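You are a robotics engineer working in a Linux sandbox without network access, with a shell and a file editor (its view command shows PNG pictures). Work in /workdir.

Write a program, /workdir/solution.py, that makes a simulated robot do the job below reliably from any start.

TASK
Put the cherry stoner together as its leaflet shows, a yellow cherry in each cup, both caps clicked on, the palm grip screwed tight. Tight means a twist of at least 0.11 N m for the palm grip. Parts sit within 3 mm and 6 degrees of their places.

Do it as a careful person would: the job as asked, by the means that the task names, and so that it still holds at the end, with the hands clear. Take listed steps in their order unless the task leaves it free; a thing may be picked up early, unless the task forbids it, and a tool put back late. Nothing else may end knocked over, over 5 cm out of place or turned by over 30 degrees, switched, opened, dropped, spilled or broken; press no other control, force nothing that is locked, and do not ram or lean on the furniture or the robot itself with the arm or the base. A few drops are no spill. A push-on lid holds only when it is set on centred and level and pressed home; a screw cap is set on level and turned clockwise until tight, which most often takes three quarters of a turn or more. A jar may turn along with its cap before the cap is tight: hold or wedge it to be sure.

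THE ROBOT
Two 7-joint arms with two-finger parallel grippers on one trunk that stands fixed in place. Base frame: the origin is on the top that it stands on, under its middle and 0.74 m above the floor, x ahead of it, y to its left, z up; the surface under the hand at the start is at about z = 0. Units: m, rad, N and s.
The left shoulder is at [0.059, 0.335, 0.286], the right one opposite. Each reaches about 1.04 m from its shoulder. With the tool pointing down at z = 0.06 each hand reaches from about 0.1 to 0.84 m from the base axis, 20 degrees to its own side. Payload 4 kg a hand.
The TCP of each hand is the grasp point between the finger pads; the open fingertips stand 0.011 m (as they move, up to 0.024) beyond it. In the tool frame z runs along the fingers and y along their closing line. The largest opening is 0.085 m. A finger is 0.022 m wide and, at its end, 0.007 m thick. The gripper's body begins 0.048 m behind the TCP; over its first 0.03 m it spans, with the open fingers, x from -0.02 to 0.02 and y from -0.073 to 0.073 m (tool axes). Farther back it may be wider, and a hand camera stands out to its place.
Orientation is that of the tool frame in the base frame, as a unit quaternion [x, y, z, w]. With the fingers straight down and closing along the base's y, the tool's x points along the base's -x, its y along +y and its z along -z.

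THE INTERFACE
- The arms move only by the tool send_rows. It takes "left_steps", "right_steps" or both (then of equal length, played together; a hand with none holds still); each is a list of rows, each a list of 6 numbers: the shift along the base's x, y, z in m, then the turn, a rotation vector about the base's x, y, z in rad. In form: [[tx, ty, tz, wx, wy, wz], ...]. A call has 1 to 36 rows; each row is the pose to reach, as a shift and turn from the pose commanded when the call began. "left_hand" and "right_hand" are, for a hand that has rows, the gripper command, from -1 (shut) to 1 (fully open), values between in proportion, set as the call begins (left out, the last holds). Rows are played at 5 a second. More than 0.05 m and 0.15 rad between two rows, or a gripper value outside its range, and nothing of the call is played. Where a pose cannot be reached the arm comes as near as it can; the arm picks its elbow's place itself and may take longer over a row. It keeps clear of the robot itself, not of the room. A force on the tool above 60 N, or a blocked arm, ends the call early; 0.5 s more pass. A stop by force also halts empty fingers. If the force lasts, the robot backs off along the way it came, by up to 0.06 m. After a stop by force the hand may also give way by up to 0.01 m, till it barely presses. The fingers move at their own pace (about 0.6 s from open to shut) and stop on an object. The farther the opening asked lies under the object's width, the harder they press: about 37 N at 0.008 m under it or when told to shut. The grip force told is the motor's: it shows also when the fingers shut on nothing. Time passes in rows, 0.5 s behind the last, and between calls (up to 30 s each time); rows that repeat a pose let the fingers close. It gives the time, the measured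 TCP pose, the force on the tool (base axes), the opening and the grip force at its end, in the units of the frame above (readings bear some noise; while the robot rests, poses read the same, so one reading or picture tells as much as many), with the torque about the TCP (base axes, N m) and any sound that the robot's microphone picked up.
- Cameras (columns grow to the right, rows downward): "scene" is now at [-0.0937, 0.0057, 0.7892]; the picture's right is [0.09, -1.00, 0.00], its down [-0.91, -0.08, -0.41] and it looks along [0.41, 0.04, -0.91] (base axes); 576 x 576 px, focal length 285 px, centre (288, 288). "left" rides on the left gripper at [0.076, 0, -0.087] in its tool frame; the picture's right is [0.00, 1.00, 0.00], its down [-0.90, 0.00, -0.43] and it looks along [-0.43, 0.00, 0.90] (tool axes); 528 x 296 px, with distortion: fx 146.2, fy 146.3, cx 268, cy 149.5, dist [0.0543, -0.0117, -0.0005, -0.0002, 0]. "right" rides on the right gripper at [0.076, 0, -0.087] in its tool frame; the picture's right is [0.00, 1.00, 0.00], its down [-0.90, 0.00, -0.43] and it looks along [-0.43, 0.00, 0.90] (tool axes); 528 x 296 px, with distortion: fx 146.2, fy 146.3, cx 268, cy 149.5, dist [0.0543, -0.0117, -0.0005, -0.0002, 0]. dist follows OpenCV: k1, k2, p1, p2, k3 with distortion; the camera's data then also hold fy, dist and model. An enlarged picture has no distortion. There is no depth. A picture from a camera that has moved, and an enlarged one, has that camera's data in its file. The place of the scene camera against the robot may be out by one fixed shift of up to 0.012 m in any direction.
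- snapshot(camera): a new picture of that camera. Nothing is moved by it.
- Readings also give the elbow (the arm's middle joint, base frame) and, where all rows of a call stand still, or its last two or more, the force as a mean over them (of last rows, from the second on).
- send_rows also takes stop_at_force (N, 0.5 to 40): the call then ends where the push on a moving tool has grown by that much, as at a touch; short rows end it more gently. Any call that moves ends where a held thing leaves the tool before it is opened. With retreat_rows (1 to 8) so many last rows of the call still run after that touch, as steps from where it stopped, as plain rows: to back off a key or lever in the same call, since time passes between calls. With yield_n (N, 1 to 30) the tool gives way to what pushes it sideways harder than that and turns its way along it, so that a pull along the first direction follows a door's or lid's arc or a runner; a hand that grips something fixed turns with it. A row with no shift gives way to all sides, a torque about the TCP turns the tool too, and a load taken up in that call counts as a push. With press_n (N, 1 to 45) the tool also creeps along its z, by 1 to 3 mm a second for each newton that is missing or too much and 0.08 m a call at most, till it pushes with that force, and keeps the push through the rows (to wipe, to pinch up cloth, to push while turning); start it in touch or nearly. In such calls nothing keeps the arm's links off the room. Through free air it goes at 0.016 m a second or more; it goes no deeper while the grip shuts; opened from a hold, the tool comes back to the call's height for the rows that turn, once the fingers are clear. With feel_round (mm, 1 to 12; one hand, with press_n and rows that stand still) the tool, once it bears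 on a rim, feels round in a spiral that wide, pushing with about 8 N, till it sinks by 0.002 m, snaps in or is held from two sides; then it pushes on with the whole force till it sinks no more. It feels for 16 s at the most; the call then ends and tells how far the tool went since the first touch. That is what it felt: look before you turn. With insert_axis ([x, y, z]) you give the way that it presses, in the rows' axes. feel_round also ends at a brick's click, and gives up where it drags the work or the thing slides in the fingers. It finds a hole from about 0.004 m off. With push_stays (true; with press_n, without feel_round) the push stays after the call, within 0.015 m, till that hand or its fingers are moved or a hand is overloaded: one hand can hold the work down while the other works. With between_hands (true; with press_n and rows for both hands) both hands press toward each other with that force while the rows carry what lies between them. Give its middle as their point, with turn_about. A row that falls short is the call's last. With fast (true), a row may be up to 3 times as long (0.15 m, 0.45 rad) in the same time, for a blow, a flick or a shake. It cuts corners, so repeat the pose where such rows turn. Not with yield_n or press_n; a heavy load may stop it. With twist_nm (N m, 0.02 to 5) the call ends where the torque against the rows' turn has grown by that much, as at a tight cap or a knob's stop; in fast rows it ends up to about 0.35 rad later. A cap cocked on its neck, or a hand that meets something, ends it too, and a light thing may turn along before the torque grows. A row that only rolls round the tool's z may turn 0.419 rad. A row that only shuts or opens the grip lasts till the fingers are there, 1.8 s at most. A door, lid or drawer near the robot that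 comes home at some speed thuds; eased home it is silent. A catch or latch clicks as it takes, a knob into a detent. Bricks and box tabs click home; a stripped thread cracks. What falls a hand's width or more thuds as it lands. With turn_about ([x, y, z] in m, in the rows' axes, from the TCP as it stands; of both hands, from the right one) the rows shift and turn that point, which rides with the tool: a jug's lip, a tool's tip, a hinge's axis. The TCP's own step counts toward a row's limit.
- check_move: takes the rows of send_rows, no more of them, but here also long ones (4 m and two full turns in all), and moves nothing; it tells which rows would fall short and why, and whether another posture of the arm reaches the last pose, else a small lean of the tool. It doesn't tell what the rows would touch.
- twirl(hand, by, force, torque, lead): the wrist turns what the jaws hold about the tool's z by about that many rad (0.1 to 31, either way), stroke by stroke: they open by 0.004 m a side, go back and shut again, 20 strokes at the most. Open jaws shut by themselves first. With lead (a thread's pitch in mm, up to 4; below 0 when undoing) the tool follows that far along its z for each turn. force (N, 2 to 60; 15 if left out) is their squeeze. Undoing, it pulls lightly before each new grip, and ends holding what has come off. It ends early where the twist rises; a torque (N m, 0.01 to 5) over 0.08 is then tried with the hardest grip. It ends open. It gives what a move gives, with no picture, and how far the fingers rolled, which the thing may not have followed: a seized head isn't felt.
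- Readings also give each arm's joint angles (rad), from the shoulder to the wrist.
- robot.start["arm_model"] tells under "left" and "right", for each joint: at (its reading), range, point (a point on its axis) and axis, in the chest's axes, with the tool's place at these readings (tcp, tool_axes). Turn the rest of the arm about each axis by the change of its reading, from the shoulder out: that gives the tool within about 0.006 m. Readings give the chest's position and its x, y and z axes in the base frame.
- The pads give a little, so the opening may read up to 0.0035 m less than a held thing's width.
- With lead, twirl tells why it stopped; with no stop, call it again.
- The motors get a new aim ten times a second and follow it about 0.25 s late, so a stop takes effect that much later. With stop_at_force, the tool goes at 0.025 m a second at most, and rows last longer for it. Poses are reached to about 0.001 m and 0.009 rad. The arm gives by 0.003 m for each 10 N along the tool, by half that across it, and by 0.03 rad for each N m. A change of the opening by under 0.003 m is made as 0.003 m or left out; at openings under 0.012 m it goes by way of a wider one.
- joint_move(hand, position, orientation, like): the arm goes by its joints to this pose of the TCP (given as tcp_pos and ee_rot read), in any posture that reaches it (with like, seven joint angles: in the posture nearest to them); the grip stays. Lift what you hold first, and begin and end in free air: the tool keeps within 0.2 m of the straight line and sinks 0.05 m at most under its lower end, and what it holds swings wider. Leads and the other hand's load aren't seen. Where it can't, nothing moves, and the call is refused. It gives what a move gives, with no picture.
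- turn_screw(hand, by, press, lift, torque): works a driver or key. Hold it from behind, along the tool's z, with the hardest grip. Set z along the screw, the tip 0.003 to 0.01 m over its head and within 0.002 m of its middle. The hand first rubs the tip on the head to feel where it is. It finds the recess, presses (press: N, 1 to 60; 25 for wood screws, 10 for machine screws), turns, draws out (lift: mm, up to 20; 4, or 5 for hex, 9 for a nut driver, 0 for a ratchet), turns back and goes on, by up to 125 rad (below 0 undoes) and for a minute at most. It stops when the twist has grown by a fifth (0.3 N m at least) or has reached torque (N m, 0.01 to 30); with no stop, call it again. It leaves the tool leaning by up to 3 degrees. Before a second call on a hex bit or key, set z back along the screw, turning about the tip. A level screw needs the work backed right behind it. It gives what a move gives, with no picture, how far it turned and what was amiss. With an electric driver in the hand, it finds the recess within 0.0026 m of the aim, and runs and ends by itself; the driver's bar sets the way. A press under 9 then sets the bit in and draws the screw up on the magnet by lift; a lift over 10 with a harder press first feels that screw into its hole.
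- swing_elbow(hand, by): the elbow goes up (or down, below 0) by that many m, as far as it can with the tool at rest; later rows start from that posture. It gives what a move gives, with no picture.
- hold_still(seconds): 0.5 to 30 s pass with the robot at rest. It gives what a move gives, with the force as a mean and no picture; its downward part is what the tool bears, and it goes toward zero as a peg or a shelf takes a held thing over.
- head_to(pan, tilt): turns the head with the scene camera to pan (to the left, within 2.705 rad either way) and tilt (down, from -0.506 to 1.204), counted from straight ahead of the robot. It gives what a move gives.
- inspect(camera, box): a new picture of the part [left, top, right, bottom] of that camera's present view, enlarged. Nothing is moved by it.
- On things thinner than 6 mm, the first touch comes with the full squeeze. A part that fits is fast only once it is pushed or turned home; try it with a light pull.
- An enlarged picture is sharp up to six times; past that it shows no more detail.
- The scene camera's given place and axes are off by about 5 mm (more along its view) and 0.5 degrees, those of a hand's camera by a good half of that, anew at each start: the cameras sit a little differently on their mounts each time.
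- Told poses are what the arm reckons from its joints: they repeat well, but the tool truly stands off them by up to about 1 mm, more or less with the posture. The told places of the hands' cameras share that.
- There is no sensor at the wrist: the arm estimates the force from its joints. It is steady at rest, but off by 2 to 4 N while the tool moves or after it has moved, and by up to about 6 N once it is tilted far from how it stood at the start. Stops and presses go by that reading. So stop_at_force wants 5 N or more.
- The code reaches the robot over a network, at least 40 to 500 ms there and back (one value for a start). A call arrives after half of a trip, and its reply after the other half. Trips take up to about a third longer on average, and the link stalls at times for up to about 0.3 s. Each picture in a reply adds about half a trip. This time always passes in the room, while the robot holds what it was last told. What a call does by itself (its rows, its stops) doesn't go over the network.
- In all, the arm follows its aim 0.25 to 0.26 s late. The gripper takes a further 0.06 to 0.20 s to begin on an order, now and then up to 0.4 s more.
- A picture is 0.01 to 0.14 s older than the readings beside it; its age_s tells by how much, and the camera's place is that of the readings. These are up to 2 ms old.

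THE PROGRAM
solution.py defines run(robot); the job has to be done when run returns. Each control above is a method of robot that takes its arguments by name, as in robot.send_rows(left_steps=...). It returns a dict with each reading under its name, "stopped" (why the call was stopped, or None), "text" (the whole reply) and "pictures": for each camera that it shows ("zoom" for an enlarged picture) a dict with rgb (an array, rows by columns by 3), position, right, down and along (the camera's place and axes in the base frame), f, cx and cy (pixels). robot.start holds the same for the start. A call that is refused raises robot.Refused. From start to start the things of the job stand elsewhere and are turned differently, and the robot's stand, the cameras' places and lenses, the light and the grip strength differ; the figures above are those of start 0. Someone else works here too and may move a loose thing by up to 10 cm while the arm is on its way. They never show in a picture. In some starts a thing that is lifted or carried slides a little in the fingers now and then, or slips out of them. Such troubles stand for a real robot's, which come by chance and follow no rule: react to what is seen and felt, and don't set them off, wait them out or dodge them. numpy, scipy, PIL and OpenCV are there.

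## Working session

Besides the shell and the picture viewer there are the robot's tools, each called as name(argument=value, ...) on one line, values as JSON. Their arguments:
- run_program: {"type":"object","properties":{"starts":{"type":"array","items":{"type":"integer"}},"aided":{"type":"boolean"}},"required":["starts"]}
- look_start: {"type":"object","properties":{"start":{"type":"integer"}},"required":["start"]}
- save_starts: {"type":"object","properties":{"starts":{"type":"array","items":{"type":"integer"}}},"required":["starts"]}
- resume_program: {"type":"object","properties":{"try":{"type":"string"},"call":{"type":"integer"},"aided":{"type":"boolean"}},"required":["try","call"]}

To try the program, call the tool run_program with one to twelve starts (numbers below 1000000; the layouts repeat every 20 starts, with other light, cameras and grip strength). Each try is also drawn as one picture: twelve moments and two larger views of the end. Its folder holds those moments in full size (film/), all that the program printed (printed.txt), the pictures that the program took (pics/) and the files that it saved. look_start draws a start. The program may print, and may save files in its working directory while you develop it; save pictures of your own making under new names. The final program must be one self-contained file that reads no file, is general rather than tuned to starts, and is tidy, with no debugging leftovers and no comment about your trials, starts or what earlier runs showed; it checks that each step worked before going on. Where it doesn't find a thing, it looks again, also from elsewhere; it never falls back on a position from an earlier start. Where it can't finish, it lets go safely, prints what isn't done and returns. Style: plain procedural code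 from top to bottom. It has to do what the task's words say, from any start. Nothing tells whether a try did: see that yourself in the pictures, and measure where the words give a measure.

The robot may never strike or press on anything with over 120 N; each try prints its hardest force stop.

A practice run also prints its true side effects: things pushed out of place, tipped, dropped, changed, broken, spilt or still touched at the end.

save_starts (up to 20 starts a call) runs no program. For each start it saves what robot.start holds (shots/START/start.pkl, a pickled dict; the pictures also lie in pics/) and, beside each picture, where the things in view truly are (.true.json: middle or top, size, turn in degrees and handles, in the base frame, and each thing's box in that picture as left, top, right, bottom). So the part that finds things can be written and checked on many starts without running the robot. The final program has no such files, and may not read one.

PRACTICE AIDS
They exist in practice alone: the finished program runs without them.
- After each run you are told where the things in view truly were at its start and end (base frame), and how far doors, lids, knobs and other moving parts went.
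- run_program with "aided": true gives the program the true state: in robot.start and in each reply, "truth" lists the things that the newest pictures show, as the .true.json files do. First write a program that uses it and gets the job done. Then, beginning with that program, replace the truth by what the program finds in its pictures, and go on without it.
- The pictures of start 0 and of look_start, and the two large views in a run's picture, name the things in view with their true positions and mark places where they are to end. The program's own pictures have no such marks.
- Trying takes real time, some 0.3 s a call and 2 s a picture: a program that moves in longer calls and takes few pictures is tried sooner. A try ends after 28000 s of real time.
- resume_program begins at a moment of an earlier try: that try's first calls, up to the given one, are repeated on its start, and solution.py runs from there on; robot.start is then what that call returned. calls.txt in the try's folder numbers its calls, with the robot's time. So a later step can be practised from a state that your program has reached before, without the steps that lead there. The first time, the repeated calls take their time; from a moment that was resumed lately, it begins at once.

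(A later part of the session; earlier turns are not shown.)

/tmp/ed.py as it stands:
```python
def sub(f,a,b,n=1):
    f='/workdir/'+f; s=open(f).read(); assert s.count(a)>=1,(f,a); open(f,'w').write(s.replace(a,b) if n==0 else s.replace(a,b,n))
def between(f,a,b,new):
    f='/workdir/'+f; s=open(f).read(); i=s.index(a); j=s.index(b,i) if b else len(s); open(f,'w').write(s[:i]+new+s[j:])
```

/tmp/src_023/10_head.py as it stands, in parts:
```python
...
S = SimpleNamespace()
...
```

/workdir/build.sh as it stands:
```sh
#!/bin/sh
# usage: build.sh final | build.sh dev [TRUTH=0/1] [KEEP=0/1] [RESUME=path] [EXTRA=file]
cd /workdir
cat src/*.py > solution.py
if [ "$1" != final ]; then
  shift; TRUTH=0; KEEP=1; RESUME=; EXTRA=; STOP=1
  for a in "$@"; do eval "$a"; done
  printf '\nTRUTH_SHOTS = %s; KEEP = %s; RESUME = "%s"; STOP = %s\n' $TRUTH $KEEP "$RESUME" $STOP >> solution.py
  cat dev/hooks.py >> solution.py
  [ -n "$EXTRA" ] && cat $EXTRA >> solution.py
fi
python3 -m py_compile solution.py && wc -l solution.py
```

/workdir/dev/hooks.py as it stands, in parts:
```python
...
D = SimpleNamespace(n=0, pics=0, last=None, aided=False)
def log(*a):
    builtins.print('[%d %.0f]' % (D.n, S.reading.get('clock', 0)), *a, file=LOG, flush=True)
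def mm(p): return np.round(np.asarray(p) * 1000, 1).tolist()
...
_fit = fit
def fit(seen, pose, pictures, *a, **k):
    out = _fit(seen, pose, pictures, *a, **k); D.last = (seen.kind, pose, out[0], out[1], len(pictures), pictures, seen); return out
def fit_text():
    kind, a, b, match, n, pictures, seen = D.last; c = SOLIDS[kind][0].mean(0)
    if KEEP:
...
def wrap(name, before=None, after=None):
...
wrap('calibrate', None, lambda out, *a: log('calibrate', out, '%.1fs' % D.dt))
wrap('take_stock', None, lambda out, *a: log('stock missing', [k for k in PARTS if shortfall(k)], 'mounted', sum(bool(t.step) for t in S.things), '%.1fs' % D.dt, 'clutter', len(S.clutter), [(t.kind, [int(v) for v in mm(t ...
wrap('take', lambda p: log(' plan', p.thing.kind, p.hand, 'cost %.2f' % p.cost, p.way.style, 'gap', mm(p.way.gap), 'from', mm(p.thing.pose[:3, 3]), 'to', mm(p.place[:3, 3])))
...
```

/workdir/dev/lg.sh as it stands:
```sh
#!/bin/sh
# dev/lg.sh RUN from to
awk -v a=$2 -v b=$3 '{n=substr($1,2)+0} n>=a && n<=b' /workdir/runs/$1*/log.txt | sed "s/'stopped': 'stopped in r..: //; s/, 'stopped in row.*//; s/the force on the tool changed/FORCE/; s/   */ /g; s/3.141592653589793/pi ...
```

```bash
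cd /workdir && cat > /tmp/e2.py <<'E'
exec(open('/tmp/ed.py').read())
sub('dev/hooks.py',"    out = _fit(seen, pose, pictures, *a, **k); D.last = (","    out = _fit(seen, pose, pictures, *a, **k)\n    if D.last and D.last[5] is pictures and D.last[1] is pose and D.last[3] >= out[1]: return out\n    D.last = (")
sub('dev/hooks.py',"wrap('take_stock',","wrap('align_readings', None, lambda out, hand, *a: log('offset', hand, mm(S.reading_offset[hand])))\nwrap('take_stock',")
E
python3 /tmp/e2.py && ./build.sh dev TRUTH=0 STOP=8 && cat dev/res.py
```

```text
1851 solution.py
# result summary: python3 dev/res.py RUNPREFIX
import re,sys,glob,ast,numpy as np
Z={'tray':[.029],'plate':[.049],'cherry':[.062,.063],'spring':[.082],'bar':[.107],'cap':[.133],'palm grip':[.139]}
for f in sorted(glob.glob('/workdir/runs/'+sys.argv[1]+'*/log.txt')):
    L=open(f).read().split('\n'); fin=[l for l in L if 'FINAL' in l]
    bad=[]
    if fin:
        T=ast.literal_eval(fin[0][fin[0].index('FINAL')+6:])
        bad=[(k,np.round(np.array(c)*1000).astype(int).tolist(),t) for k,c,t in T if k in Z and (min(abs(c[2]-z) for z in Z[k])>0.0009 or (t>4 and k!='cherry'))]
    sb=[re.sub(r'\[(\d+) \d+\] PRINT (Setback: )?(the )?',r'\1:',l) for l in L if 'PRINT' in l]
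    print(f.split('/')[-2],'BAD %s'%bad if bad else 'ok',sb,'CRASH' if any('Traceback' in l for l in L) else '')
```

run_program(starts=[65,67,72,73,74,75,76,77,78,79], aided=true)

```text
start 65: the program ran to its end; ended at 972 s after 519 calls; force stops 0; side effects: none; picture: runs/024_start65/film.png
truly, at the start (base frame, m): stone tray middle [0.496, 0.321, 0.012], turned 3.0 degrees; cup plate middle [0.261, -0.017, 0.005], turned -92.0 degrees; yellow cherry middle [0.398, 0.251, 0.012], turned 95.0 degrees; yellow cherry middle [0.2, -0.004, 0.012], turned -74.0 degrees; yellow cherry middle [0.188, 0.059, 0.012], turned 18.0 degrees; yellow cherry middle [0.259, -0.065, 0.019], turned -73.0 degrees; yellow cherry middle [0.191, -0.098, 0.012], turned 60.0 degrees; yellow cherry middle [0.214, 0.159, 0.012], turned -13.0 degrees; return spring middle [0.161, -0.189, 0.028], turned 155.0 degrees; return spring middle [0.165, -0.276, 0.028], turned 138.0 degrees; punch bar middle [0.448, 0.058, 0.037], turned -93.0 degrees; post cap middle [0.512, -0.379, 0.01], turned 101.0 degrees; post cap middle [0.287, -0.342, 0.01], turned 50.0 degrees; palm grip middle [0.313, -0.254, 0.017], turned -118.0 degrees; cherry stoner leaflet middle [0.6, -0.008, 0.133], turned -90.0 degrees; spring holder middle [0.428, -0.27, 0.016], turned -90.0 degrees
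truly, at the end (base frame, m): stone tray middle [0.357, -0.019, 0.029], turned -90.0 degrees; cup plate middle [0.357, -0.02, 0.049], turned -90.0 degrees; yellow cherry middle [0.357, -0.068, 0.063], turned 32.0 degrees; yellow cherry middle [0.357, -0.036, 0.063], turned -149.0 degrees; yellow cherry middle [0.357, -0.004, 0.063], turned -132.0 degrees; yellow cherry middle [0.357, -0.1, 0.063], turned 32.0 degrees; yellow cherry middle [0.357, 0.028, 0.063], turned 165.0 degrees; yellow cherry middle [0.357, 0.06, 0.063], turned -118.0 degrees; return spring middle [0.357, -0.136, 0.082], turned -24.0 degrees; return spring middle [0.359, 0.097, 0.082], turned 93.0 degrees; punch bar middle [0.358, -0.019, 0.107], turned -90.0 degrees; post cap middle [0.358, 0.096, 0.133], turned 72.0 degrees; post cap middle [0.358, -0.136, 0.133], turned 50.0 degrees; palm grip middle [0.358, -0.019, 0.139], turned 65.0 degrees; blue chive pot middle [0.438, -0.535, 0.057], turned -90.0 degrees; orange basil pot middle [0.388, -0.445, 0.046], turned -90.0 degrees
Setback: the cap has slipped.

start 67: the program ran to its end; ended at 709 s after 348 calls; force stops 0; side effects: none; picture: runs/024_start67/film.png
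truly, at the start (base frame, m): stone tray middle [0.479, 0.259, 0.012], turned 90.0 degrees; cup plate middle [0.253, -0.02, 0.005], turned -90.0 degrees; yellow cherry middle [0.412, 0.204, 0.012], turned -179.0 degrees; yellow cherry middle [0.286, 0.055, 0.012], turned 4.0 degrees; yellow cherry middle [0.193, -0.054, 0.012], turned 171.0 degrees; yellow cherry middle [0.143, 0.09, 0.012], turned 125.0 degrees; yellow cherry middle [0.29, 0.35, 0.012], turned 160.0 degrees; yellow cherry middle [0.177, -0.009, 0.012], turned -131.0 degrees; return spring middle [0.174, -0.275, 0.028], turned -155.0 degrees; return spring middle [0.214, -0.336, 0.028], turned 169.0 degrees; punch bar middle [0.497, 0.012, 0.037], turned -94.0 degrees; post cap middle [0.501, -0.208, 0.01], turned 125.0 degrees; post cap middle [0.281, -0.264, 0.01], turned -104.0 degrees; palm grip middle [0.216, -0.197, 0.017], turned -33.0 degrees; spring holder middle [0.428, -0.27, 0.016], turned -90.0 degrees; cherry holder middle [0.318, 0.24, 0.007], turned -90.0 degrees
truly, at the end (base frame, m): stone tray middle [0.357, -0.02, 0.029], turned 90.0 degrees; cup plate middle [0.358, -0.021, 0.049], turned -90.0 degrees; yellow cherry middle [0.358, -0.101, 0.063], turned -74.0 degrees; yellow cherry middle [0.358, -0.069, 0.063], turned 109.0 degrees; yellow cherry middle [0.358, -0.005, 0.063], turned -39.0 degrees; yellow cherry middle [0.358, 0.027, 0.063], turned 21.0 degrees; yellow cherry middle [0.358, 0.059, 0.063], turned 143.0 degrees; yellow cherry middle [0.358, -0.037, 0.063], turned -145.0 degrees; return spring middle [0.358, -0.136, 0.082], turned 161.0 degrees; return spring middle [0.358, 0.095, 0.082], turned -86.0 degrees; punch bar middle [0.358, -0.019, 0.107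], turned -90.0 degrees; post cap middle [0.358, -0.136, 0.133], turned 168.0 degrees; post cap middle [0.358, 0.096, 0.133], turned 75.0 degrees; palm grip middle [0.358, -0.019, 0.139], turned -61.0 degrees; blue chive pot middle [0.438, -0.535, 0.057], turned -90.0 degrees; yellow thyme pot middle [0.298, -0.53, 0.044], turned -90.0 degrees

start 72: the program ran to its end; ended at 1060 s after 451 calls; force stops 0; side effects: none; picture: runs/024_start72/film.png
truly, at the start (base frame, m): stone tray middle [0.456, 0.28, 0.012], turned -87.0 degrees; cup plate middle [0.271, -0.026, 0.005], turned -87.0 degrees; yellow cherry middle [0.196, 0.262, 0.012], turned 92.0 degrees; yellow cherry middle [0.193, 0.02, 0.012], turned -143.0 degrees; yellow cherry middle [0.531, 0.271, 0.012], turned 82.0 degrees; yellow cherry middle [0.264, -0.045, 0.022], turned -94.0 degrees; yellow cherry middle [0.386, 0.352, 0.012], turned -73.0 degrees; yellow cherry middle [0.215, 0.211, 0.012], turned -81.0 degrees; return spring middle [0.249, -0.184, 0.028], turned -12.0 degrees; return spring middle [0.326, -0.354, 0.028], turned 98.0 degrees; punch bar middle [0.467, -0.008, 0.037], turned -85.0 degrees; post cap middle [0.257, -0.282, 0.01], turned 22.0 degrees; post cap middle [0.404, -0.182, 0.01], turned 24.0 degrees; palm grip middle [0.126, -0.077, 0.017], turned 135.0 degrees; cherry holder middle [0.318, 0.24, 0.007], turned -90.0 degrees; spring holder middle [0.428, -0.27, 0.016], turned -90.0 degrees
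truly, at the end (base frame, m): stone tray middle [0.359, -0.02, 0.029], turned -90.0 degrees; cup plate middle [0.358, -0.021, 0.049], turned -90.0 degrees; yellow cherry middle [0.358, 0.059, 0.063], turned -44.0 degrees; yellow cherry middle [0.358, -0.037, 0.063], turned 69.0 degrees; yellow cherry middle [0.359, -0.101, 0.063], turned 142.0 degrees; yellow cherry middle [0.358, -0.069, 0.063], turned 132.0 degrees; yellow cherry middle [0.358, -0.005, 0.063], turned 180.0 degrees; yellow cherry middle [0.358, 0.027, 0.063], turned 9.0 degrees; return spring middle [0.358, -0.137, 0.082], turned 166.0 degrees; return spring middle [0.359, 0.096, 0.082], turned 98.0 degrees; punch bar middle [0.358, -0.019, 0.107], turned -90.0 degrees; post cap middle [0.358, 0.096, 0.133], turned -158.0 degrees; post cap middle [0.358, -0.136, 0.133], turned -97.0 degrees; palm grip middle [0.358, -0.019, 0.139], turned 4.0 degrees; blue chive pot middle [0.438, -0.535, 0.057], turned -90.0 degrees; orange basil pot middle [0.388, -0.445, 0.046], turned -90.0 degrees
Setback: the palm grip is not where it was.

start 73: the program ran to its end; ended at 664 s after 354 calls; force stops 0; side effects: none; picture: runs/024_start73/film.png
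truly, at the start (base frame, m): stone tray middle [0.398, 0.317, 0.012], turned -89.0 degrees; cup plate middle [0.197, 0.043, 0.005], turned -89.0 degrees; yellow cherry middle [0.082, 0.077, 0.012], turned -154.0 degrees; yellow cherry middle [0.442, 0.169, 0.012], turned -69.0 degrees; yellow cherry middle [0.12, 0.223, 0.012], turned 38.0 degrees; yellow cherry middle [0.332, 0.316, 0.012], turned -73.0 degrees; yellow cherry middle [0.474, 0.285, 0.012], turned -171.0 degrees; yellow cherry middle [0.135, 0.104, 0.012], turned -98.0 degrees; return spring middle [0.276, -0.238, 0.028], turned -151.0 degrees; return spring middle [0.184, -0.117, 0.028], turned 76.0 degrees; punch bar middle [0.401, 0.003, 0.037], turned -90.0 degrees; post cap middle [0.348, 0.196, 0.01], turned 180.0 degrees; post cap middle [0.232, -0.313, 0.01], turned 148.0 degrees; palm grip middle [0.098, -0.204, 0.017], turned 155.0 degrees; cherry stoner leaflet middle [0.578, -0.006, 0.133], turned -89.0 degrees; cherry holder middle [0.268, 0.29, 0.007], turned -90.0 degrees
truly, at the end (base frame, m): stone tray middle [0.307, 0.03, 0.029], turned -90.0 degrees; cup plate middle [0.308, 0.029, 0.049], turned -90.0 degrees; yellow cherry middle [0.308, 0.013, 0.063], turned -109.0 degrees; yellow cherry middle [0.307, -0.019, 0.063], turned 6.0 degrees; yellow cherry middle [0.308, 0.077, 0.063], turned -143.0 degrees; yellow cherry middle [0.308, 0.109, 0.063], turned -163.0 degrees; yellow cherry middle [0.307, -0.051, 0.063], turned -79.0 degrees; yellow cherry middle [0.308, 0.045, 0.063], turned 125.0 degrees; return spring middle [0.307, 0.146, 0.082], turned 29.0 degrees; return spring middle [0.307, -0.086, 0.082], turned -104.0 degrees; punch bar middle [0.308, 0.031, 0.107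], turned -90.0 degrees; post cap middle [0.308, 0.146, 0.133], turned 114.0 degrees; post cap middle [0.308, -0.086, 0.133], turned 151.0 degrees; palm grip middle [0.308, 0.031, 0.139], turned 113.0 degrees; blue chive pot middle [0.388, -0.485, 0.057], turned -90.0 degrees; herb planter leaflet middle [0.597, -0.71, 0.133], turned -90.0 degrees

start 74: the program ran to its end; ended at 711 s after 375 calls; force stops 0; side effects: none; picture: runs/024_start74/film.png
truly, at the start (base frame, m): stone tray middle [0.508, 0.287, 0.012], turned -35.0 degrees; cup plate middle [0.251, -0.058, 0.005], turned -87.0 degrees; yellow cherry middle [0.141, 0.026, 0.012], turned -63.0 degrees; yellow cherry middle [0.447, 0.163, 0.012], turned -138.0 degrees; yellow cherry middle [0.284, -0.021, 0.012], turned -94.0 degrees; yellow cherry middle [0.224, 0.202, 0.012], turned 137.0 degrees; yellow cherry middle [0.236, 0.349, 0.012], turned 49.0 degrees; yellow cherry middle [0.35, 0.389, 0.012], turned 176.0 degrees; return spring middle [0.265, -0.157, 0.038], turned 15.0 degrees; return spring middle [0.18, -0.186, 0.028], turned 112.0 degrees; punch bar middle [0.473, -0.02, 0.037], turned -90.0 degrees; post cap middle [0.523, -0.047, 0.01], turned -177.0 degrees; post cap middle [0.426, -0.074, 0.01], turned 97.0 degrees; palm grip middle [0.233, -0.269, 0.017], turned 179.0 degrees; cherry holder middle [0.318, 0.24, 0.007], turned -90.0 degrees; stoner base middle [0.358, -0.02, 0.068], turned -90.0 degrees
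truly, at the end (base frame, m): stone tray middle [0.357, -0.02, 0.029], turned -90.0 degrees; cup plate middle [0.357, -0.019, 0.049], turned -90.0 degrees; yellow cherry middle [0.357, -0.035, 0.063], turned 126.0 degrees; yellow cherry middle [0.358, -0.099, 0.063], turned -123.0 degrees; yellow cherry middle [0.357, -0.067, 0.063], turned 145.0 degrees; yellow cherry middle [0.357, -0.003, 0.063], turned 30.0 degrees; yellow cherry middle [0.357, 0.061, 0.063], turned 30.0 degrees; yellow cherry middle [0.357, 0.029, 0.063], turned -124.0 degrees; return spring middle [0.357, -0.136, 0.082], turned -30.0 degrees; return spring middle [0.358, 0.096, 0.082], turned 97.0 degrees; punch bar middle [0.358, -0.021, 0.107], turned -90.0 degrees; post cap middle [0.358, -0.136, 0.133], turned 4.0 degrees; post cap middle [0.358, 0.096, 0.133], turned -38.0 degrees; palm grip middle [0.358, -0.021, 0.139], turned 135.0 degrees; blue chive pot middle [0.438, -0.535, 0.057], turned -90.0 degrees; yellow thyme pot middle [0.298, -0.53, 0.044], turned -90.0 degrees

start 75: the program ran to its end; ended at 824 s after 371 calls; force stops 0; side effects: none; picture: runs/024_start75/film.png
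truly, at the start (base frame, m): stone tray middle [0.435, 0.322, 0.012], turned 90.0 degrees; cup plate middle [0.214, -0.065, 0.005], turned -88.0 degrees; yellow cherry middle [0.206, -0.075, 0.022], turned 72.0 degrees; yellow cherry middle [0.177, 0.167, 0.012], turned 39.0 degrees; yellow cherry middle [0.355, 0.362, 0.012], turned -45.0 degrees; yellow cherry middle [0.124, 0.117, 0.012], turned -80.0 degrees; yellow cherry middle [0.103, 0.059, 0.012], turned -57.0 degrees; yellow cherry middle [0.194, 0.104, 0.012], turned -131.0 degrees; return spring middle [0.143, -0.16, 0.028], turned 134.0 degrees; return spring middle [0.423, -0.166, 0.04], turned -81.0 degrees; punch bar middle [0.442, 0.047, 0.037], turned -95.0 degrees; post cap middle [0.272, -0.145, 0.01], turned 44.0 degrees; post cap middle [0.453, -0.113, 0.01], turned -106.0 degrees; palm grip middle [0.131, -0.07, 0.017], turned -3.0 degrees; stoner base middle [0.308, 0.03, 0.068], turned -90.0 degrees; punch bar holder middle [0.442, 0.047, 0.023], turned -95.0 degrees
truly, at the end (base frame, m): stone tray middle [0.308, 0.03, 0.029], turned 91.0 degrees; cup plate middle [0.307, 0.031, 0.049], turned -90.0 degrees; yellow cherry middle [0.307, -0.049, 0.063], turned -155.0 degrees; yellow cherry middle [0.307, 0.079, 0.063], turned -110.0 degrees; yellow cherry middle [0.307, 0.111, 0.063], turned 18.0 degrees; yellow cherry middle [0.307, 0.047, 0.063], turned 143.0 degrees; yellow cherry middle [0.307, -0.017, 0.063], turned 19.0 degrees; yellow cherry middle [0.307, 0.015, 0.063], turned 80.0 degrees; return spring middle [0.307, 0.146, 0.082], turned -45.0 degrees; return spring middle [0.308, -0.086, 0.082], turned 99.0 degrees; punch bar middle [0.308, 0.031, 0.107], turned -90.0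 degrees; post cap middle [0.308, 0.146, 0.133], turned 180.0 degrees; post cap middle [0.308, -0.086, 0.133], turned -46.0 degrees; palm grip middle [0.308, 0.031, 0.139], turned 179.0 degrees; blue chive pot middle [0.388, -0.485, 0.057], turned -90.0 degrees; herb planter leaflet middle [0.597, -0.71, 0.133], turned -90.0 degrees

start 76: the program ran to its end; ended at 1250 s after 782 calls; force stops 0; side effects: none; picture: runs/024_start76/film.png
truly, at the start (base frame, m): stone tray middle [0.462, 0.257, 0.012], turned -86.0 degrees; cup plate middle [0.224, -0.081, 0.005], turned -113.0 degrees; yellow cherry middle [0.141, 0.201, 0.012], turned -83.0 degrees; yellow cherry middle [0.311, 0.354, 0.012], turned 102.0 degrees; yellow cherry middle [0.505, 0.125, 0.012], turned -161.0 degrees; yellow cherry middle [0.225, 0.129, 0.012], turned -92.0 degrees; yellow cherry middle [0.218, 0.226, 0.012], turned 160.0 degrees; yellow cherry middle [0.552, 0.242, 0.012], turned 43.0 degrees; return spring middle [0.489, -0.325, 0.028], turned 169.0 degrees; return spring middle [0.386, -0.238, 0.028], turned -170.0 degrees; punch bar middle [0.165, -0.047, 0.017], turned 90.0 degrees; post cap middle [0.308, -0.25, 0.01], turned -99.0 degrees; post cap middle [0.432, -0.356, 0.01], turned -81.0 degrees; palm grip middle [0.177, -0.343, 0.017], turned -16.0 degrees; spring holder middle [0.428, -0.27, 0.016], turned -90.0 degrees; punch bar holder middle [0.473, -0.02, 0.023], turned -90.0 degrees
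truly, at the end (base frame, m): stone tray middle [0.357, -0.02, 0.029], turned -90.0 degrees; cup plate middle [0.357, -0.02, 0.049], turned -90.0 degrees; yellow cherry middle [0.357, -0.004, 0.063], turned 172.0 degrees; yellow cherry middle [0.357, 0.06, 0.063], turned -19.0 degrees; yellow cherry middle [0.357, -0.068, 0.063], turned -87.0 degrees; yellow cherry middle [0.357, -0.036, 0.063], turned 163.0 degrees; yellow cherry middle [0.357, 0.028, 0.063], turned 40.0 degrees; yellow cherry middle [0.357, -0.1, 0.063], turned 73.0 degrees; return spring middle [0.358, -0.136, 0.082], turned -102.0 degrees; return spring middle [0.358, 0.095, 0.082], turned -96.0 degrees; punch bar middle [0.358, -0.021, 0.107], turned 90.0 degrees; post cap middle [0.358, -0.136, 0.133], turned -145.0 degrees; post cap middle [0.357, -0.177, 0.009], turned 82.0 degrees; palm grip middle [0.177, -0.343, 0.017], turned -16.0 degrees; spring holder middle [0.428, -0.27, 0.016], turned -90.0 degrees; punch bar holder middle [0.473, -0.02, 0.023], turned -90.0 degrees
Setback: the bar is not where it was.
Setback: the cap has slipped.
Setback: the cap cannot be reached.
Setback: the cap cannot be reached.
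Setback: the cap cannot be reached.
Setback: the cap cannot be reached.
Setback: the cap cannot be reached.
Setback: the cap cannot be reached.

start 77: the program ran to its end; ended at 742 s after 398 calls; force stops 0; side effects: none; picture: runs/024_start77/film.png
truly, at the start (base frame, m): stone tray middle [0.493, 0.276, 0.012], turned -86.0 degrees; cup plate middle [0.261, -0.096, 0.005], turned -90.0 degrees; yellow cherry middle [0.406, 0.218, 0.012], turned -9.0 degrees; yellow cherry middle [0.375, 0.344, 0.012], turned -162.0 degrees; yellow cherry middle [0.275, -0.101, 0.022], turned 104.0 degrees; yellow cherry middle [0.189, 0.353, 0.012], turned -47.0 degrees; yellow cherry middle [0.222, 0.155, 0.012], turned 174.0 degrees; yellow cherry middle [0.195, -0.054, 0.012], turned 137.0 degrees; return spring middle [0.518, -0.16, 0.028], turned 35.0 degrees; return spring middle [0.201, -0.294, 0.028], turned -116.0 degrees; punch bar middle [0.458, 0.015, 0.037], turned -81.0 degrees; post cap middle [0.267, -0.382, 0.01], turned 45.0 degrees; post cap middle [0.475, -0.145, 0.01], turned -180.0 degrees; palm grip middle [0.196, -0.139, 0.017], turned -30.0 degrees; cherry stoner leaflet middle [0.646, -0.048, 0.133], turned -91.0 degrees; cherry holder middle [0.318, 0.24, 0.007], turned -90.0 degrees
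truly, at the end (base frame, m): stone tray middle [0.358, -0.021, 0.029], turned -90.0 degrees; cup plate middle [0.358, -0.02, 0.049], turned -90.0 degrees; yellow cherry middle [0.358, -0.068, 0.063], turned -53.0 degrees; yellow cherry middle [0.358, 0.028, 0.063], turned 91.0 degrees; yellow cherry middle [0.358, -0.1, 0.063], turned -15.0 degrees; yellow cherry middle [0.358, 0.06, 0.063], turned 72.0 degrees; yellow cherry middle [0.358, -0.004, 0.063], turned 24.0 degrees; yellow cherry middle [0.358, -0.036, 0.063], turned -71.0 degrees; return spring middle [0.358, -0.136, 0.082], turned -115.0 degrees; return spring middle [0.358, 0.095, 0.082], turned -75.0 degrees; punch bar middle [0.358, -0.021, 0.107], turned -90.0 degrees; post cap middle [0.358, -0.136, 0.133], turned 20.0 degrees; post cap middle [0.358, 0.096, 0.134], turned 120.0 degrees; palm grip middle [0.358, -0.021, 0.139], turned -43.0 degrees; blue chive pot middle [0.438, -0.535, 0.057], turned -90.0 degrees; orange basil pot middle [0.388, -0.445, 0.046], turned -90.0 degrees

start 78: the program ran to its end; ended at 814 s after 417 calls; force stops 0; side effects: none; picture: runs/024_start78/film.png
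truly, at the start (base frame, m): stone tray middle [0.348, 0.245, 0.012], turned -90.0 degrees; cup plate middle [0.171, -0.102, 0.005], turned -92.0 degrees; yellow cherry middle [0.457, 0.232, 0.012], turned -103.0 degrees; yellow cherry middle [0.273, 0.138, 0.012], turned 3.0 degrees; yellow cherry middle [0.172, -0.011, 0.022], turned 38.0 degrees; yellow cherry middle [0.136, 0.109, 0.012], turned 147.0 degrees; yellow cherry middle [0.418, 0.151, 0.012], turned 179.0 degrees; yellow cherry middle [0.529, 0.266, 0.012], turned 83.0 degrees; return spring middle [0.18, -0.091, 0.038], turned -177.0 degrees; return spring middle [0.329, -0.14, 0.028], turned -70.0 degrees; punch bar middle [0.095, -0.114, 0.012], turned 87.0 degrees; post cap middle [0.394, -0.17, 0.01], turned 27.0 degrees; post cap middle [0.346, -0.181, 0.01], turned -30.0 degrees; palm grip middle [0.412, -0.396, 0.017], turned -129.0 degrees; cherry stoner leaflet middle [0.547, -0.02, 0.133], turned -90.0 degrees; punch bar holder middle [0.373, -0.02, 0.023], turned -90.0 degrees
truly, at the end (base frame, m): stone tray middle [0.258, -0.02, 0.029], turned -90.0 degrees; cup plate middle [0.258, -0.021, 0.049], turned -90.0 degrees; yellow cherry middle [0.258, -0.101, 0.063], turned -70.0 degrees; yellow cherry middle [0.257, 0.059, 0.063], turned 6.0 degrees; yellow cherry middle [0.258, -0.005, 0.063], turned -172.0 degrees; yellow cherry middle [0.258, 0.027, 0.063], turned 42.0 degrees; yellow cherry middle [0.258, -0.069, 0.063], turned -76.0 degrees; yellow cherry middle [0.258, -0.037, 0.063], turned -51.0 degrees; return spring middle [0.258, -0.136, 0.082], turned 4.0 degrees; return spring middle [0.258, 0.097, 0.082], turned -71.0 degrees; punch bar middle [0.258, -0.021,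 0.107], turned 90.0 degrees; post cap middle [0.258, -0.136, 0.133], turned -58.0 degrees; post cap middle [0.258, 0.096, 0.133], turned -74.0 degrees; palm grip middle [0.258, -0.021, 0.139], turned -128.0 degrees; blue chive pot middle [0.338, -0.535, 0.057], turned -90.0 degrees; herb planter leaflet middle [0.547, -0.76, 0.133], turned -90.0 degrees

start 79: the program ran to its end; ended at 1433 s after 926 calls; force stops 0; side effects: none; picture: runs/024_start79/film.png
truly, at the start (base frame, m): stone tray middle [0.454, 0.341, 0.012], turned -89.0 degrees; cup plate middle [0.226, 0.013, 0.005], turned -106.0 degrees; yellow cherry middle [0.216, 0.353, 0.012], turned -28.0 degrees; yellow cherry middle [0.218, 0.235, 0.012], turned -3.0 degrees; yellow cherry middle [0.318, 0.452, 0.012], turned -56.0 degrees; yellow cherry middle [0.264, 0.222, 0.012], turned 86.0 degrees; yellow cherry middle [0.609, 0.329, 0.012], turned 138.0 degrees; yellow cherry middle [0.515, 0.258, 0.012], turned 150.0 degrees; return spring middle [0.333, -0.25, 0.028], turned 135.0 degrees; return spring middle [0.521, -0.132, 0.028], turned -133.0 degrees; punch bar middle [0.246, 0.04, 0.022], turned -72.0 degrees; post cap middle [0.567, -0.272, 0.01], turned -41.0 degrees; post cap middle [0.493, -0.244, 0.01], turned 109.0 degrees; palm grip middle [0.127, -0.075, 0.017], turned -99.0 degrees; stoner base middle [0.358, 0.08, 0.068], turned -90.0 degrees; cherry holder middle [0.318, 0.34, 0.007], turned -90.0 degrees
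truly, at the end (base frame, m): stone tray middle [0.358, 0.08, 0.029], turned -90.0 degrees; cup plate middle [0.358, 0.08, 0.049], turned -90.0 degrees; yellow cherry middle [0.358, 0.16, 0.063], turned -130.0 degrees; yellow cherry middle [0.358, 0.096, 0.063], turned -122.0 degrees; yellow cherry middle [0.358, 0.128, 0.063], turned -10.0 degrees; yellow cherry middle [0.358, 0.064, 0.063], turned -49.0 degrees; yellow cherry middle [0.358, 0.032, 0.063], turned 4.0 degrees; yellow cherry middle [0.358, 0.0, 0.063], turned -123.0 degrees; return spring middle [0.358, 0.195, 0.082], turned -15.0 degrees; return spring middle [0.358, -0.036, 0.082], turned 77.0 degrees; punch bar middle [0.481, 0.083, 0.052], turned -90.0 degrees; post cap middle [0.567, -0.272, 0.01], turned -41.0 degrees; post cap middle [0.493, -0.244, 0.01], turned 109.0 degrees; palm grip middle [0.127, -0.075, 0.017], turned -99.0 degrees; planter tank middle [0.433, -0.66, 0.034], turned -90.0 degrees; herb planter leaflet middle [0.647, -0.66, 0.133], turned -90.0 degrees
Setback: the bar is not where it was.
Setback: the plate has slipped.
Setback: no bar can be found.
Setback: no bar can be found.
Setback: no bar can be found.
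Setback: no bar can be found.
Setback: no bar can be found.
Setback: no bar can be found.
```

```bash
cd /workdir && python3 dev/res.py 024 | cut -c1-260; grep -h offset runs/024_start6*/log.txt; python3 dev/spr.py spring 024 | cut -c1-110;  grep -c "feel to" runs/024_*/log.txt | tr '\n' ' '; grep -h SLID runs/024_*/log.txt | cut -c1-110
```

```text
024_start65 ok ['315:cap has slipped.'] 
024_start67 ok [] 
024_start72 ok ['370:palm grip is not where it was.'] 
024_start73 ok [] 
024_start74 ok [] 
024_start75 ok [] 
024_start76 BAD [('cap', [357, -177, 9], 90), ('palm grip', [177, -343, 17], 0)] ['78:bar is not where it was.', '405:cap has slipped.', '492:cap cannot be reached.', '549:cap cannot be reached.', '607:cap cannot be reached.', '665:cap cannot be reached.', '72
024_start77 BAD [('cap', [358, 96, 134], 0)] [] 
024_start78 ok [] 
024_start79 BAD [('bar', [481, 83, 52], 90), ('cap', [567, -272, 10], 0), ('cap', [493, -244, 10], 0), ('palm grip', [127, -75, 17], 0)] ['118:bar is not where it was.', '218:plate has slipped.', '493:no bar can be found.', '581:no bar can be found.', '667:no 
[48 30] offset left [[-1.3, 0.3, 0.9], [0.7, 1.8, -1.9]]
[48 30] offset right [[0.0, -0.4, -0.9], [1.7, 1.5, -1.5]]
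[48 37] offset left [[-0.9, 0.7, 1.1], [-1.6, -1.2, -1.6]]
[48 37] offset right [[0.0, -0.7, -1.1], [-0.4, 0.3, -0.4]]
024_65 232 l a0 l0 z-0 n1 grip[-0.5, -0.0, -0.1] base[-0.4, -0.2] end-aim[0.2, 0.1] 
024_65 254 l a0 l-12 z0 n1 grip[-0.3, -0.3, -0.1] base[-0.2, 0.2] end-aim[0.4, 0.1] 
024_67 208 l a0 l-12 z0 n1 grip[-0.2, -0.2, -0.0] base[-1.3, 1.8] end-aim[0.3, 0.2] 
024_67 230 l a0 l12 z-0 n1 grip[-0.3, 0.1, 0.0] base[-0.0, 0.1] end-aim[-0.1, -0.3] 
024_72 249 l a0 l0 z0 n1 grip[0.3, -0.9, -0.0] base[-0.4, 1.1] end-aim[0.3, 0.2] 
024_72 271 r a0 l-12 z0 n1 grip[-0.6, 0.2, -0.1] base[1.6, 0.6] end-aim[0.1, 0.4] 
024_73 214 l a0 l0 z-0 n1 grip[-0.0, -0.0, -0.1] base[-0.4, 0.9] end-aim[-0.8, 0.0] 
024_73 235 l a0 l0 z-0 n1 grip[-0.3, -0.4, -0.1] base[0.2, 1.0] end-aim[0.0, 0.6] 
024_74 235 l a0 l0 z0 n1 grip[0.5, -0.4, -0.1] base[0.4, -0.3] end-aim[-0.1, -0.3] 
024_74 257 l a0 l0 z-0 n1 grip[0.4, 0.0, -0.1] base[0.3, -0.3] end-aim[0.1, 0.0] 
024_75 230 r a0 l0 z12 n1 grip[-0.0, -0.9, -0.1] base[0.6, 0.4] end-aim[0.0, 0.2] 
024_75 252 l a0 l0 z-0 n1 grip[0.3, -0.5, -0.0] base[0.4, 0.7] end-aim[0.2, 0.6] 
024_76 264 r a0 l0 z0 n1 grip[-0.6, 0.2, -0.0] base[0.3, 0.7] end-aim[0.2, -0.2] 
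024_76 286 r a0 l0 z0 n1 grip[-0.8, 0.4, -0.0] base[0.3, -0.0] end-aim[0.2, -0.3] 
024_77 230 r a0 l0 z0 n1 grip[0.6, 0.3, 0.0] base[-0.6, -0.1] end-aim[-0.8, -0.5] 
024_77 251 l a0 l0 z0 n1~ grip[-0.3, -0.1, -0.0] base[0.1, 0.3] end-aim[0.4, 0.0] 
024_78 246 l a0 l0 z0 n1 grip[-0.0, -0.1, -0.1] base[0.7, 0.1] end-aim[0.7, 0.0] 
024_78 268 r a0 l0 z0 n1 grip[1.0, -0.7, -0.1] base[-0.2, 1.3] end-aim[0.0, 0.2] 
024_79 447 r a0 l0 z0 n1 grip[0.3, -0.2, -0.1] base[-0.3, 1.6] end-aim[0.0, -0.1] 
024_79 469 l a0 l0 z0 n1 grip[-0.2, -0.6, -0.1] base[-0.0, 0.2] end-aim[0.4, 0.1] 
runs/024_start65/log.txt:22 runs/024_start67/log.txt:14 runs/024_start72/log.txt:17 runs/024_start73/log.txt:14 runs/024_start74/log.txt:15 runs/024_start75/log.txt:15 runs/024_start76/log.txt:15 runs/024_start77/log.txt:18 runs/024_start78/log.txt:17 runs/024_start79/log.txt:13 [65 90]   load SLID tray match 0.91 moved [-0.0, -0.0, -7.0] turned [-0.0, 0.0, 0.0] (3 pics to #49) 
[92 133]   load SLID plate match 0.80 moved [-0.3, 0.0, -3.6] turned [-0.0, 0.0, 0.0] (3 pics to #65) 
[87 145]   load SLID tray match 0.89 moved [0.4, 0.0, -2.6] turned [-0.9, -0.0, -0.0] (3 pics to #65) 
[359 606]   load SLID bar match 0.56 moved [0.2, 0.0, -9.2] turned [0.0, -0.0, 0.0] (3 pics to #204) 
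[368 614]   load SLID bar match 0.77 moved [0.1, 0.4, 3.3] turned [2.5, 0.0, -0.0] (3 pics to #211) 
[262 427]   load SLID spring match 0.55 moved [0.0, -0.6, -3.7] turned [-0.0, 0.0, -0.0] (2 pics to #138) 
[362 557]   load SLID cap match 0.38 moved [0.1, -0.1, -5.7] turned [0.0, -0.0, 0.0] (2 pics to #195) 
[332 559]   load SLID bar match 0.93 moved [0.5, 0.0, -3.7] turned [0.9, -0.0, -0.0] (3 pics to #172) 
[91 121]   load SLID tray match 0.88 moved [0.2, 0.0, -3.0] turned [-0.3, -0.0, -0.0] (3 pics to #68) 
```

```bash
cd /workdir && grep -n "WORK\|PRINT\|plan \|HANDOVER\|stock" runs/024_start79/log.txt | cut -c1-150 | head -70 | grep -v cherry
```

```text
20:[48 41] stock missing [] mounted 0 24.6s clutter 128 [('base', [357, 79, 0], 1.74), ('tray', [454, 340, 0], 1.62), ('plate', [226, 13, 0], 1.34), (
21:[48 41] WORK tray [0.0, 0.0, 17.0]
24:[51 73]  plan tray left cost 0.27 (0, 0, 0) gap 66.0 from [454.5, 340.8, 0.0] to [357.9, 79.3, 43.7]
60:[102 134] WORK plate [0.0, 0.0, 44.0]
61:[102 134]  plan bar left cost 0.49 (32, 0, 3.141592653589793) gap 30.0 from [272.7, 48.5, 22.0] to [472.0, 51.3, 29.0]
74:[118 163] PRINT Setback: the bar is not where it was.
95:[168 210] stock missing ['bar'] mounted 1 21.4s clutter 240 [('base', [357, 79, 0], 1.74), ('plate', [226, 13, 0], 1.75), ('leaflet', [558, 60, 0],
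110:[206 263] stock missing ['bar'] mounted 1 31.5s clutter 244 [('base', [357, 79, 0], 1.74), ('plate', [226, 13, 0], 1.76), ('leaflet', [558, 60, 0]
111:[206 263] WORK plate [0.0, 0.0, 44.0]
114:[209 296]  plan plate left cost 0.37 (0, 0, 0) gap 56.0 from [226.8, 13.1, 0.0] to [357.8, 79.4, 68.2]
122:[218 310] PRINT Setback: the plate has slipped.
146:[271 362] stock missing ['bar'] mounted 1 19.0s clutter 239 [('base', [357, 79, 0], 1.74), ('plate', [225, 13, 0], 1.75), ('leaflet', [558, 60, 0]
161:[309 412] stock missing ['bar'] mounted 1 31.8s clutter 241 [('base', [357, 79, 0], 1.74), ('plate', [225, 13, 0], 1.76), ('leaflet', [558, 60, 0]
162:[309 412] WORK plate [0.0, 0.0, 44.0]
165:[312 448]  plan plate right cost 0.54 (0, 0, 0) gap 56.0 from [225.7, 13.5, 0.0] to [357.8, 79.5, 68.2]
310:[447 718] WORK spring [-116.0, 0.0, 54.0]
311:[447 718]  plan spring right cost 0.26 (0, 0, 0) gap 32.0 from [521.2, -131.2, 0.0] to [357.8, -36.5, 111.0]
331:[469 759] WORK spring [116.0, 0.0, 54.0]
332:[469 759]  plan spring left cost 0.59 (0, 0, 0) gap 32.0 from [333.3, -249.1, 0.0] to [357.7, 195.5, 111.0]
354:[493 808] WORK bar [0.0, 0.0, 80.0]
355:[493 808] PRINT Setback: no bar can be found.
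408:[581 907] WORK bar [0.0, 0.0, 80.0]
409:[581 907] PRINT Setback: no bar can be found.
460:[667 1030] WORK bar [0.0, 0.0, 80.0]
461:[667 1030] PRINT Setback: no bar can be found.
512:[753 1154] WORK bar [0.0, 0.0, 80.0]
513:[753 1154] PRINT Setback: no bar can be found.
564:[839 1279] WORK bar [0.0, 0.0, 80.0]
565:[839 1279] PRINT Setback: no bar can be found.
616:[925 1402] WORK bar [0.0, 0.0, 80.0]
617:[925 1402] PRINT Setback: no bar can be found.
```

```bash
cd /workdir && sh dev/lg.sh 024_start79 102 119 190; grep -m1 "stock missing" runs/024_start79/log.txt | cut -c1-900; sh dev/lg.sh 024_start79 210 219 170; cat dev/v.py | head -20; ls runs/024_start79/film
```

```text
[102 134] in_place True tray match 0.73 moved [0.4, 0.0, 0.0] turned [0, 0, 0] (3 pics to #74)
[102 134] WORK plate [0.0, 0.0, 44.0]
[102 134] plan bar left cost 0.49 (32, 0, pi) gap 30.0 from [272.7, 48.5, 22.0] to [472.0, 51.3, 29.0]
[103 138] rows left 7 hand=-0.29 -> [247.9, 7.0, 108.5] gap 30.0 F [0.8, -0.7, 0.4] 
[105 138] confirm bar match 0.86 moved [-0.7, 0.3, 0.7] turned [0, 0, 0.0] (2 pics to #76)
[106 142] rows left 3 stop=8.0 -> [247.7, 7.6, 38.2] gap 30.0 F [-1.4, -0.3, -1.2] 
[108 142] confirm bar match 0.78 moved [0, -0.3, 1.4] turned [0, 0.0, 0] (2 pics to #78)
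[109 144] rows left 1 hand=-1.0 -> [247.7, 7.4, 38.5] gap 12.2 F [-1.7, -0.3, -1.2] 
[110 148] rows left 2 stop=15 -> [248.3, 7.5, 109.1] gap 12.2 F [-0.8, -0.2, -4.1] 
[111 151] rows left 10 -> [472.1, 51.7, 189.4] gap 12.2 F [0.0, -0.8, -2.8] 
[112 155] rows left 2 stop=8.0 -> [472.2, 51.5, 98.5] gap 12.2 F [0.4, -0.6, -2.7] 
[113 158] rows left 2 stop=8.0 -> [472.6, 51.5, 68.7] gap 12.2 F [0.8, -1.0, -2.4] {FORCE '
[114 159] rows left 1 hand=-0.51 -> [472.5, 51.5, 68.9] gap 21.7 F [0.3, -0.8, -0.5] 
[115 163] rows left 2 stop=8.0 -> [472.2, 51.3, 139.1] gap 21.7 F [0.1, -1.5, -0.9] 
[118 163] confirm FAILED bar match 0.29 moved [0.3, 4.7, -0.9] turned [0, 0.0, 0.4] (3 pics to #81)
[118 163] PRINT Setback: the bar is not where it was.
[119 167] rows left 2 stop=8.0 -> [472.7, 51.0, 188.6] gap 21.7 F [0.4, -0.4, -0.5] 
[48 41] stock missing [] mounted 0 24.6s clutter 128 [('base', [357, 79, 0], 1.74), ('tray', [454, 340, 0], 1.62), ('plate', [226, 13, 0], 1.34), ('leaflet', [558, 58, 0], 1.13), ('bar', [272, 48, 22], 1.16), ('cherry holder', [318, 338, 0], 1.23), ('spring holder', [428, -169, 0], 1.19), ('bar holder', [405, 366, 0], 0.91), ('palm grip', [128, -74, 0], 1.47), ('cap', [493, -242, 0], 1.82), ('cap', [567, -270, 0], 1.77), ('cherry', [318, 450, 0], 1.77), ('cherry', [515, 257, 0], 1.69), ('cherry', [215, 352, 0], 1.58), ('cherry', [609, 328, 0], 1.55), ('cherry', [218, 234, 0], 1.11), ('cherry', [264, 222, 0], 1.09), ('spring', [333, -249, 0], 1.37), ('spring', [521, -130, 0], 1.26)]
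[210 300] rows left 8 hand=0.32 -> [226.5, 12.8, 100.1] gap 55.9 F [1.0, -0.2, -0.7] 
[211 301] rows left 1 stop=8.0 -> [227.5, 13.1, 94.0] gap 55.9 F [0.2, -0.6, -0.4] 
[213 301] confirm plate match 0.98 moved [-0.1, 0.2, -0.4] turned [0.0, 0, 0] (2 pics to #157)
[214 305] rows left 3 stop=8.0 -> [227.0, 13.6, 24.3] gap 55.9 F [0.9, -1.0, -1.6] 
[216 305] confirm plate match 0.94 moved [0.0, -0.4, 0.1] turned [0, 0.0, 0.0] (2 pics to #159)
[217 308] rows left 1 hand=-1.0 -> [227.0, 13.5, 24.1] gap 38.0 F [0.8, -0.6, -1.7] 
[218 310] rows left 2 stop=15 -> [226.6, 14.1, 50.5] gap 6.5 F [0.1, -0.9, -1.3] {the held thing left the tool; '
[218 310] PRINT Setback: the plate has slipped.
[219 312] rows left 7 -> [231.9, -12.5, 100.0] gap 0.0 F [0.4, -0.9, -0.9] 
import sys
__name__='x'
exec(open('/workdir/dev/fv.py').read())
items=[]
for a in sys.argv[1:]:
    r,n=a.split(':'); d=loadfit('%s/fit%04d.pkl'%(glob.glob('runs/'+r+'*')[0],int(n)))
    items+=[('%s %s %.2f'%(a,d['kind'],d['match']),cv2.resize(im,(528,int(528*im.shape[0]/im.shape[1]))) if im.shape[0]<im.shape[1] else cv2.resize(im,(296,296))) for im in draw(d)]
sheet(items,cols=3)
00_0s.png
01_41s.png
02_107s.png
03_138s.png
04_195s.png
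05_313s.png
06_473s.png
07_652s.png
08_939s.png
09_1126s.png
10_1319s.png
11_1433s.png
```

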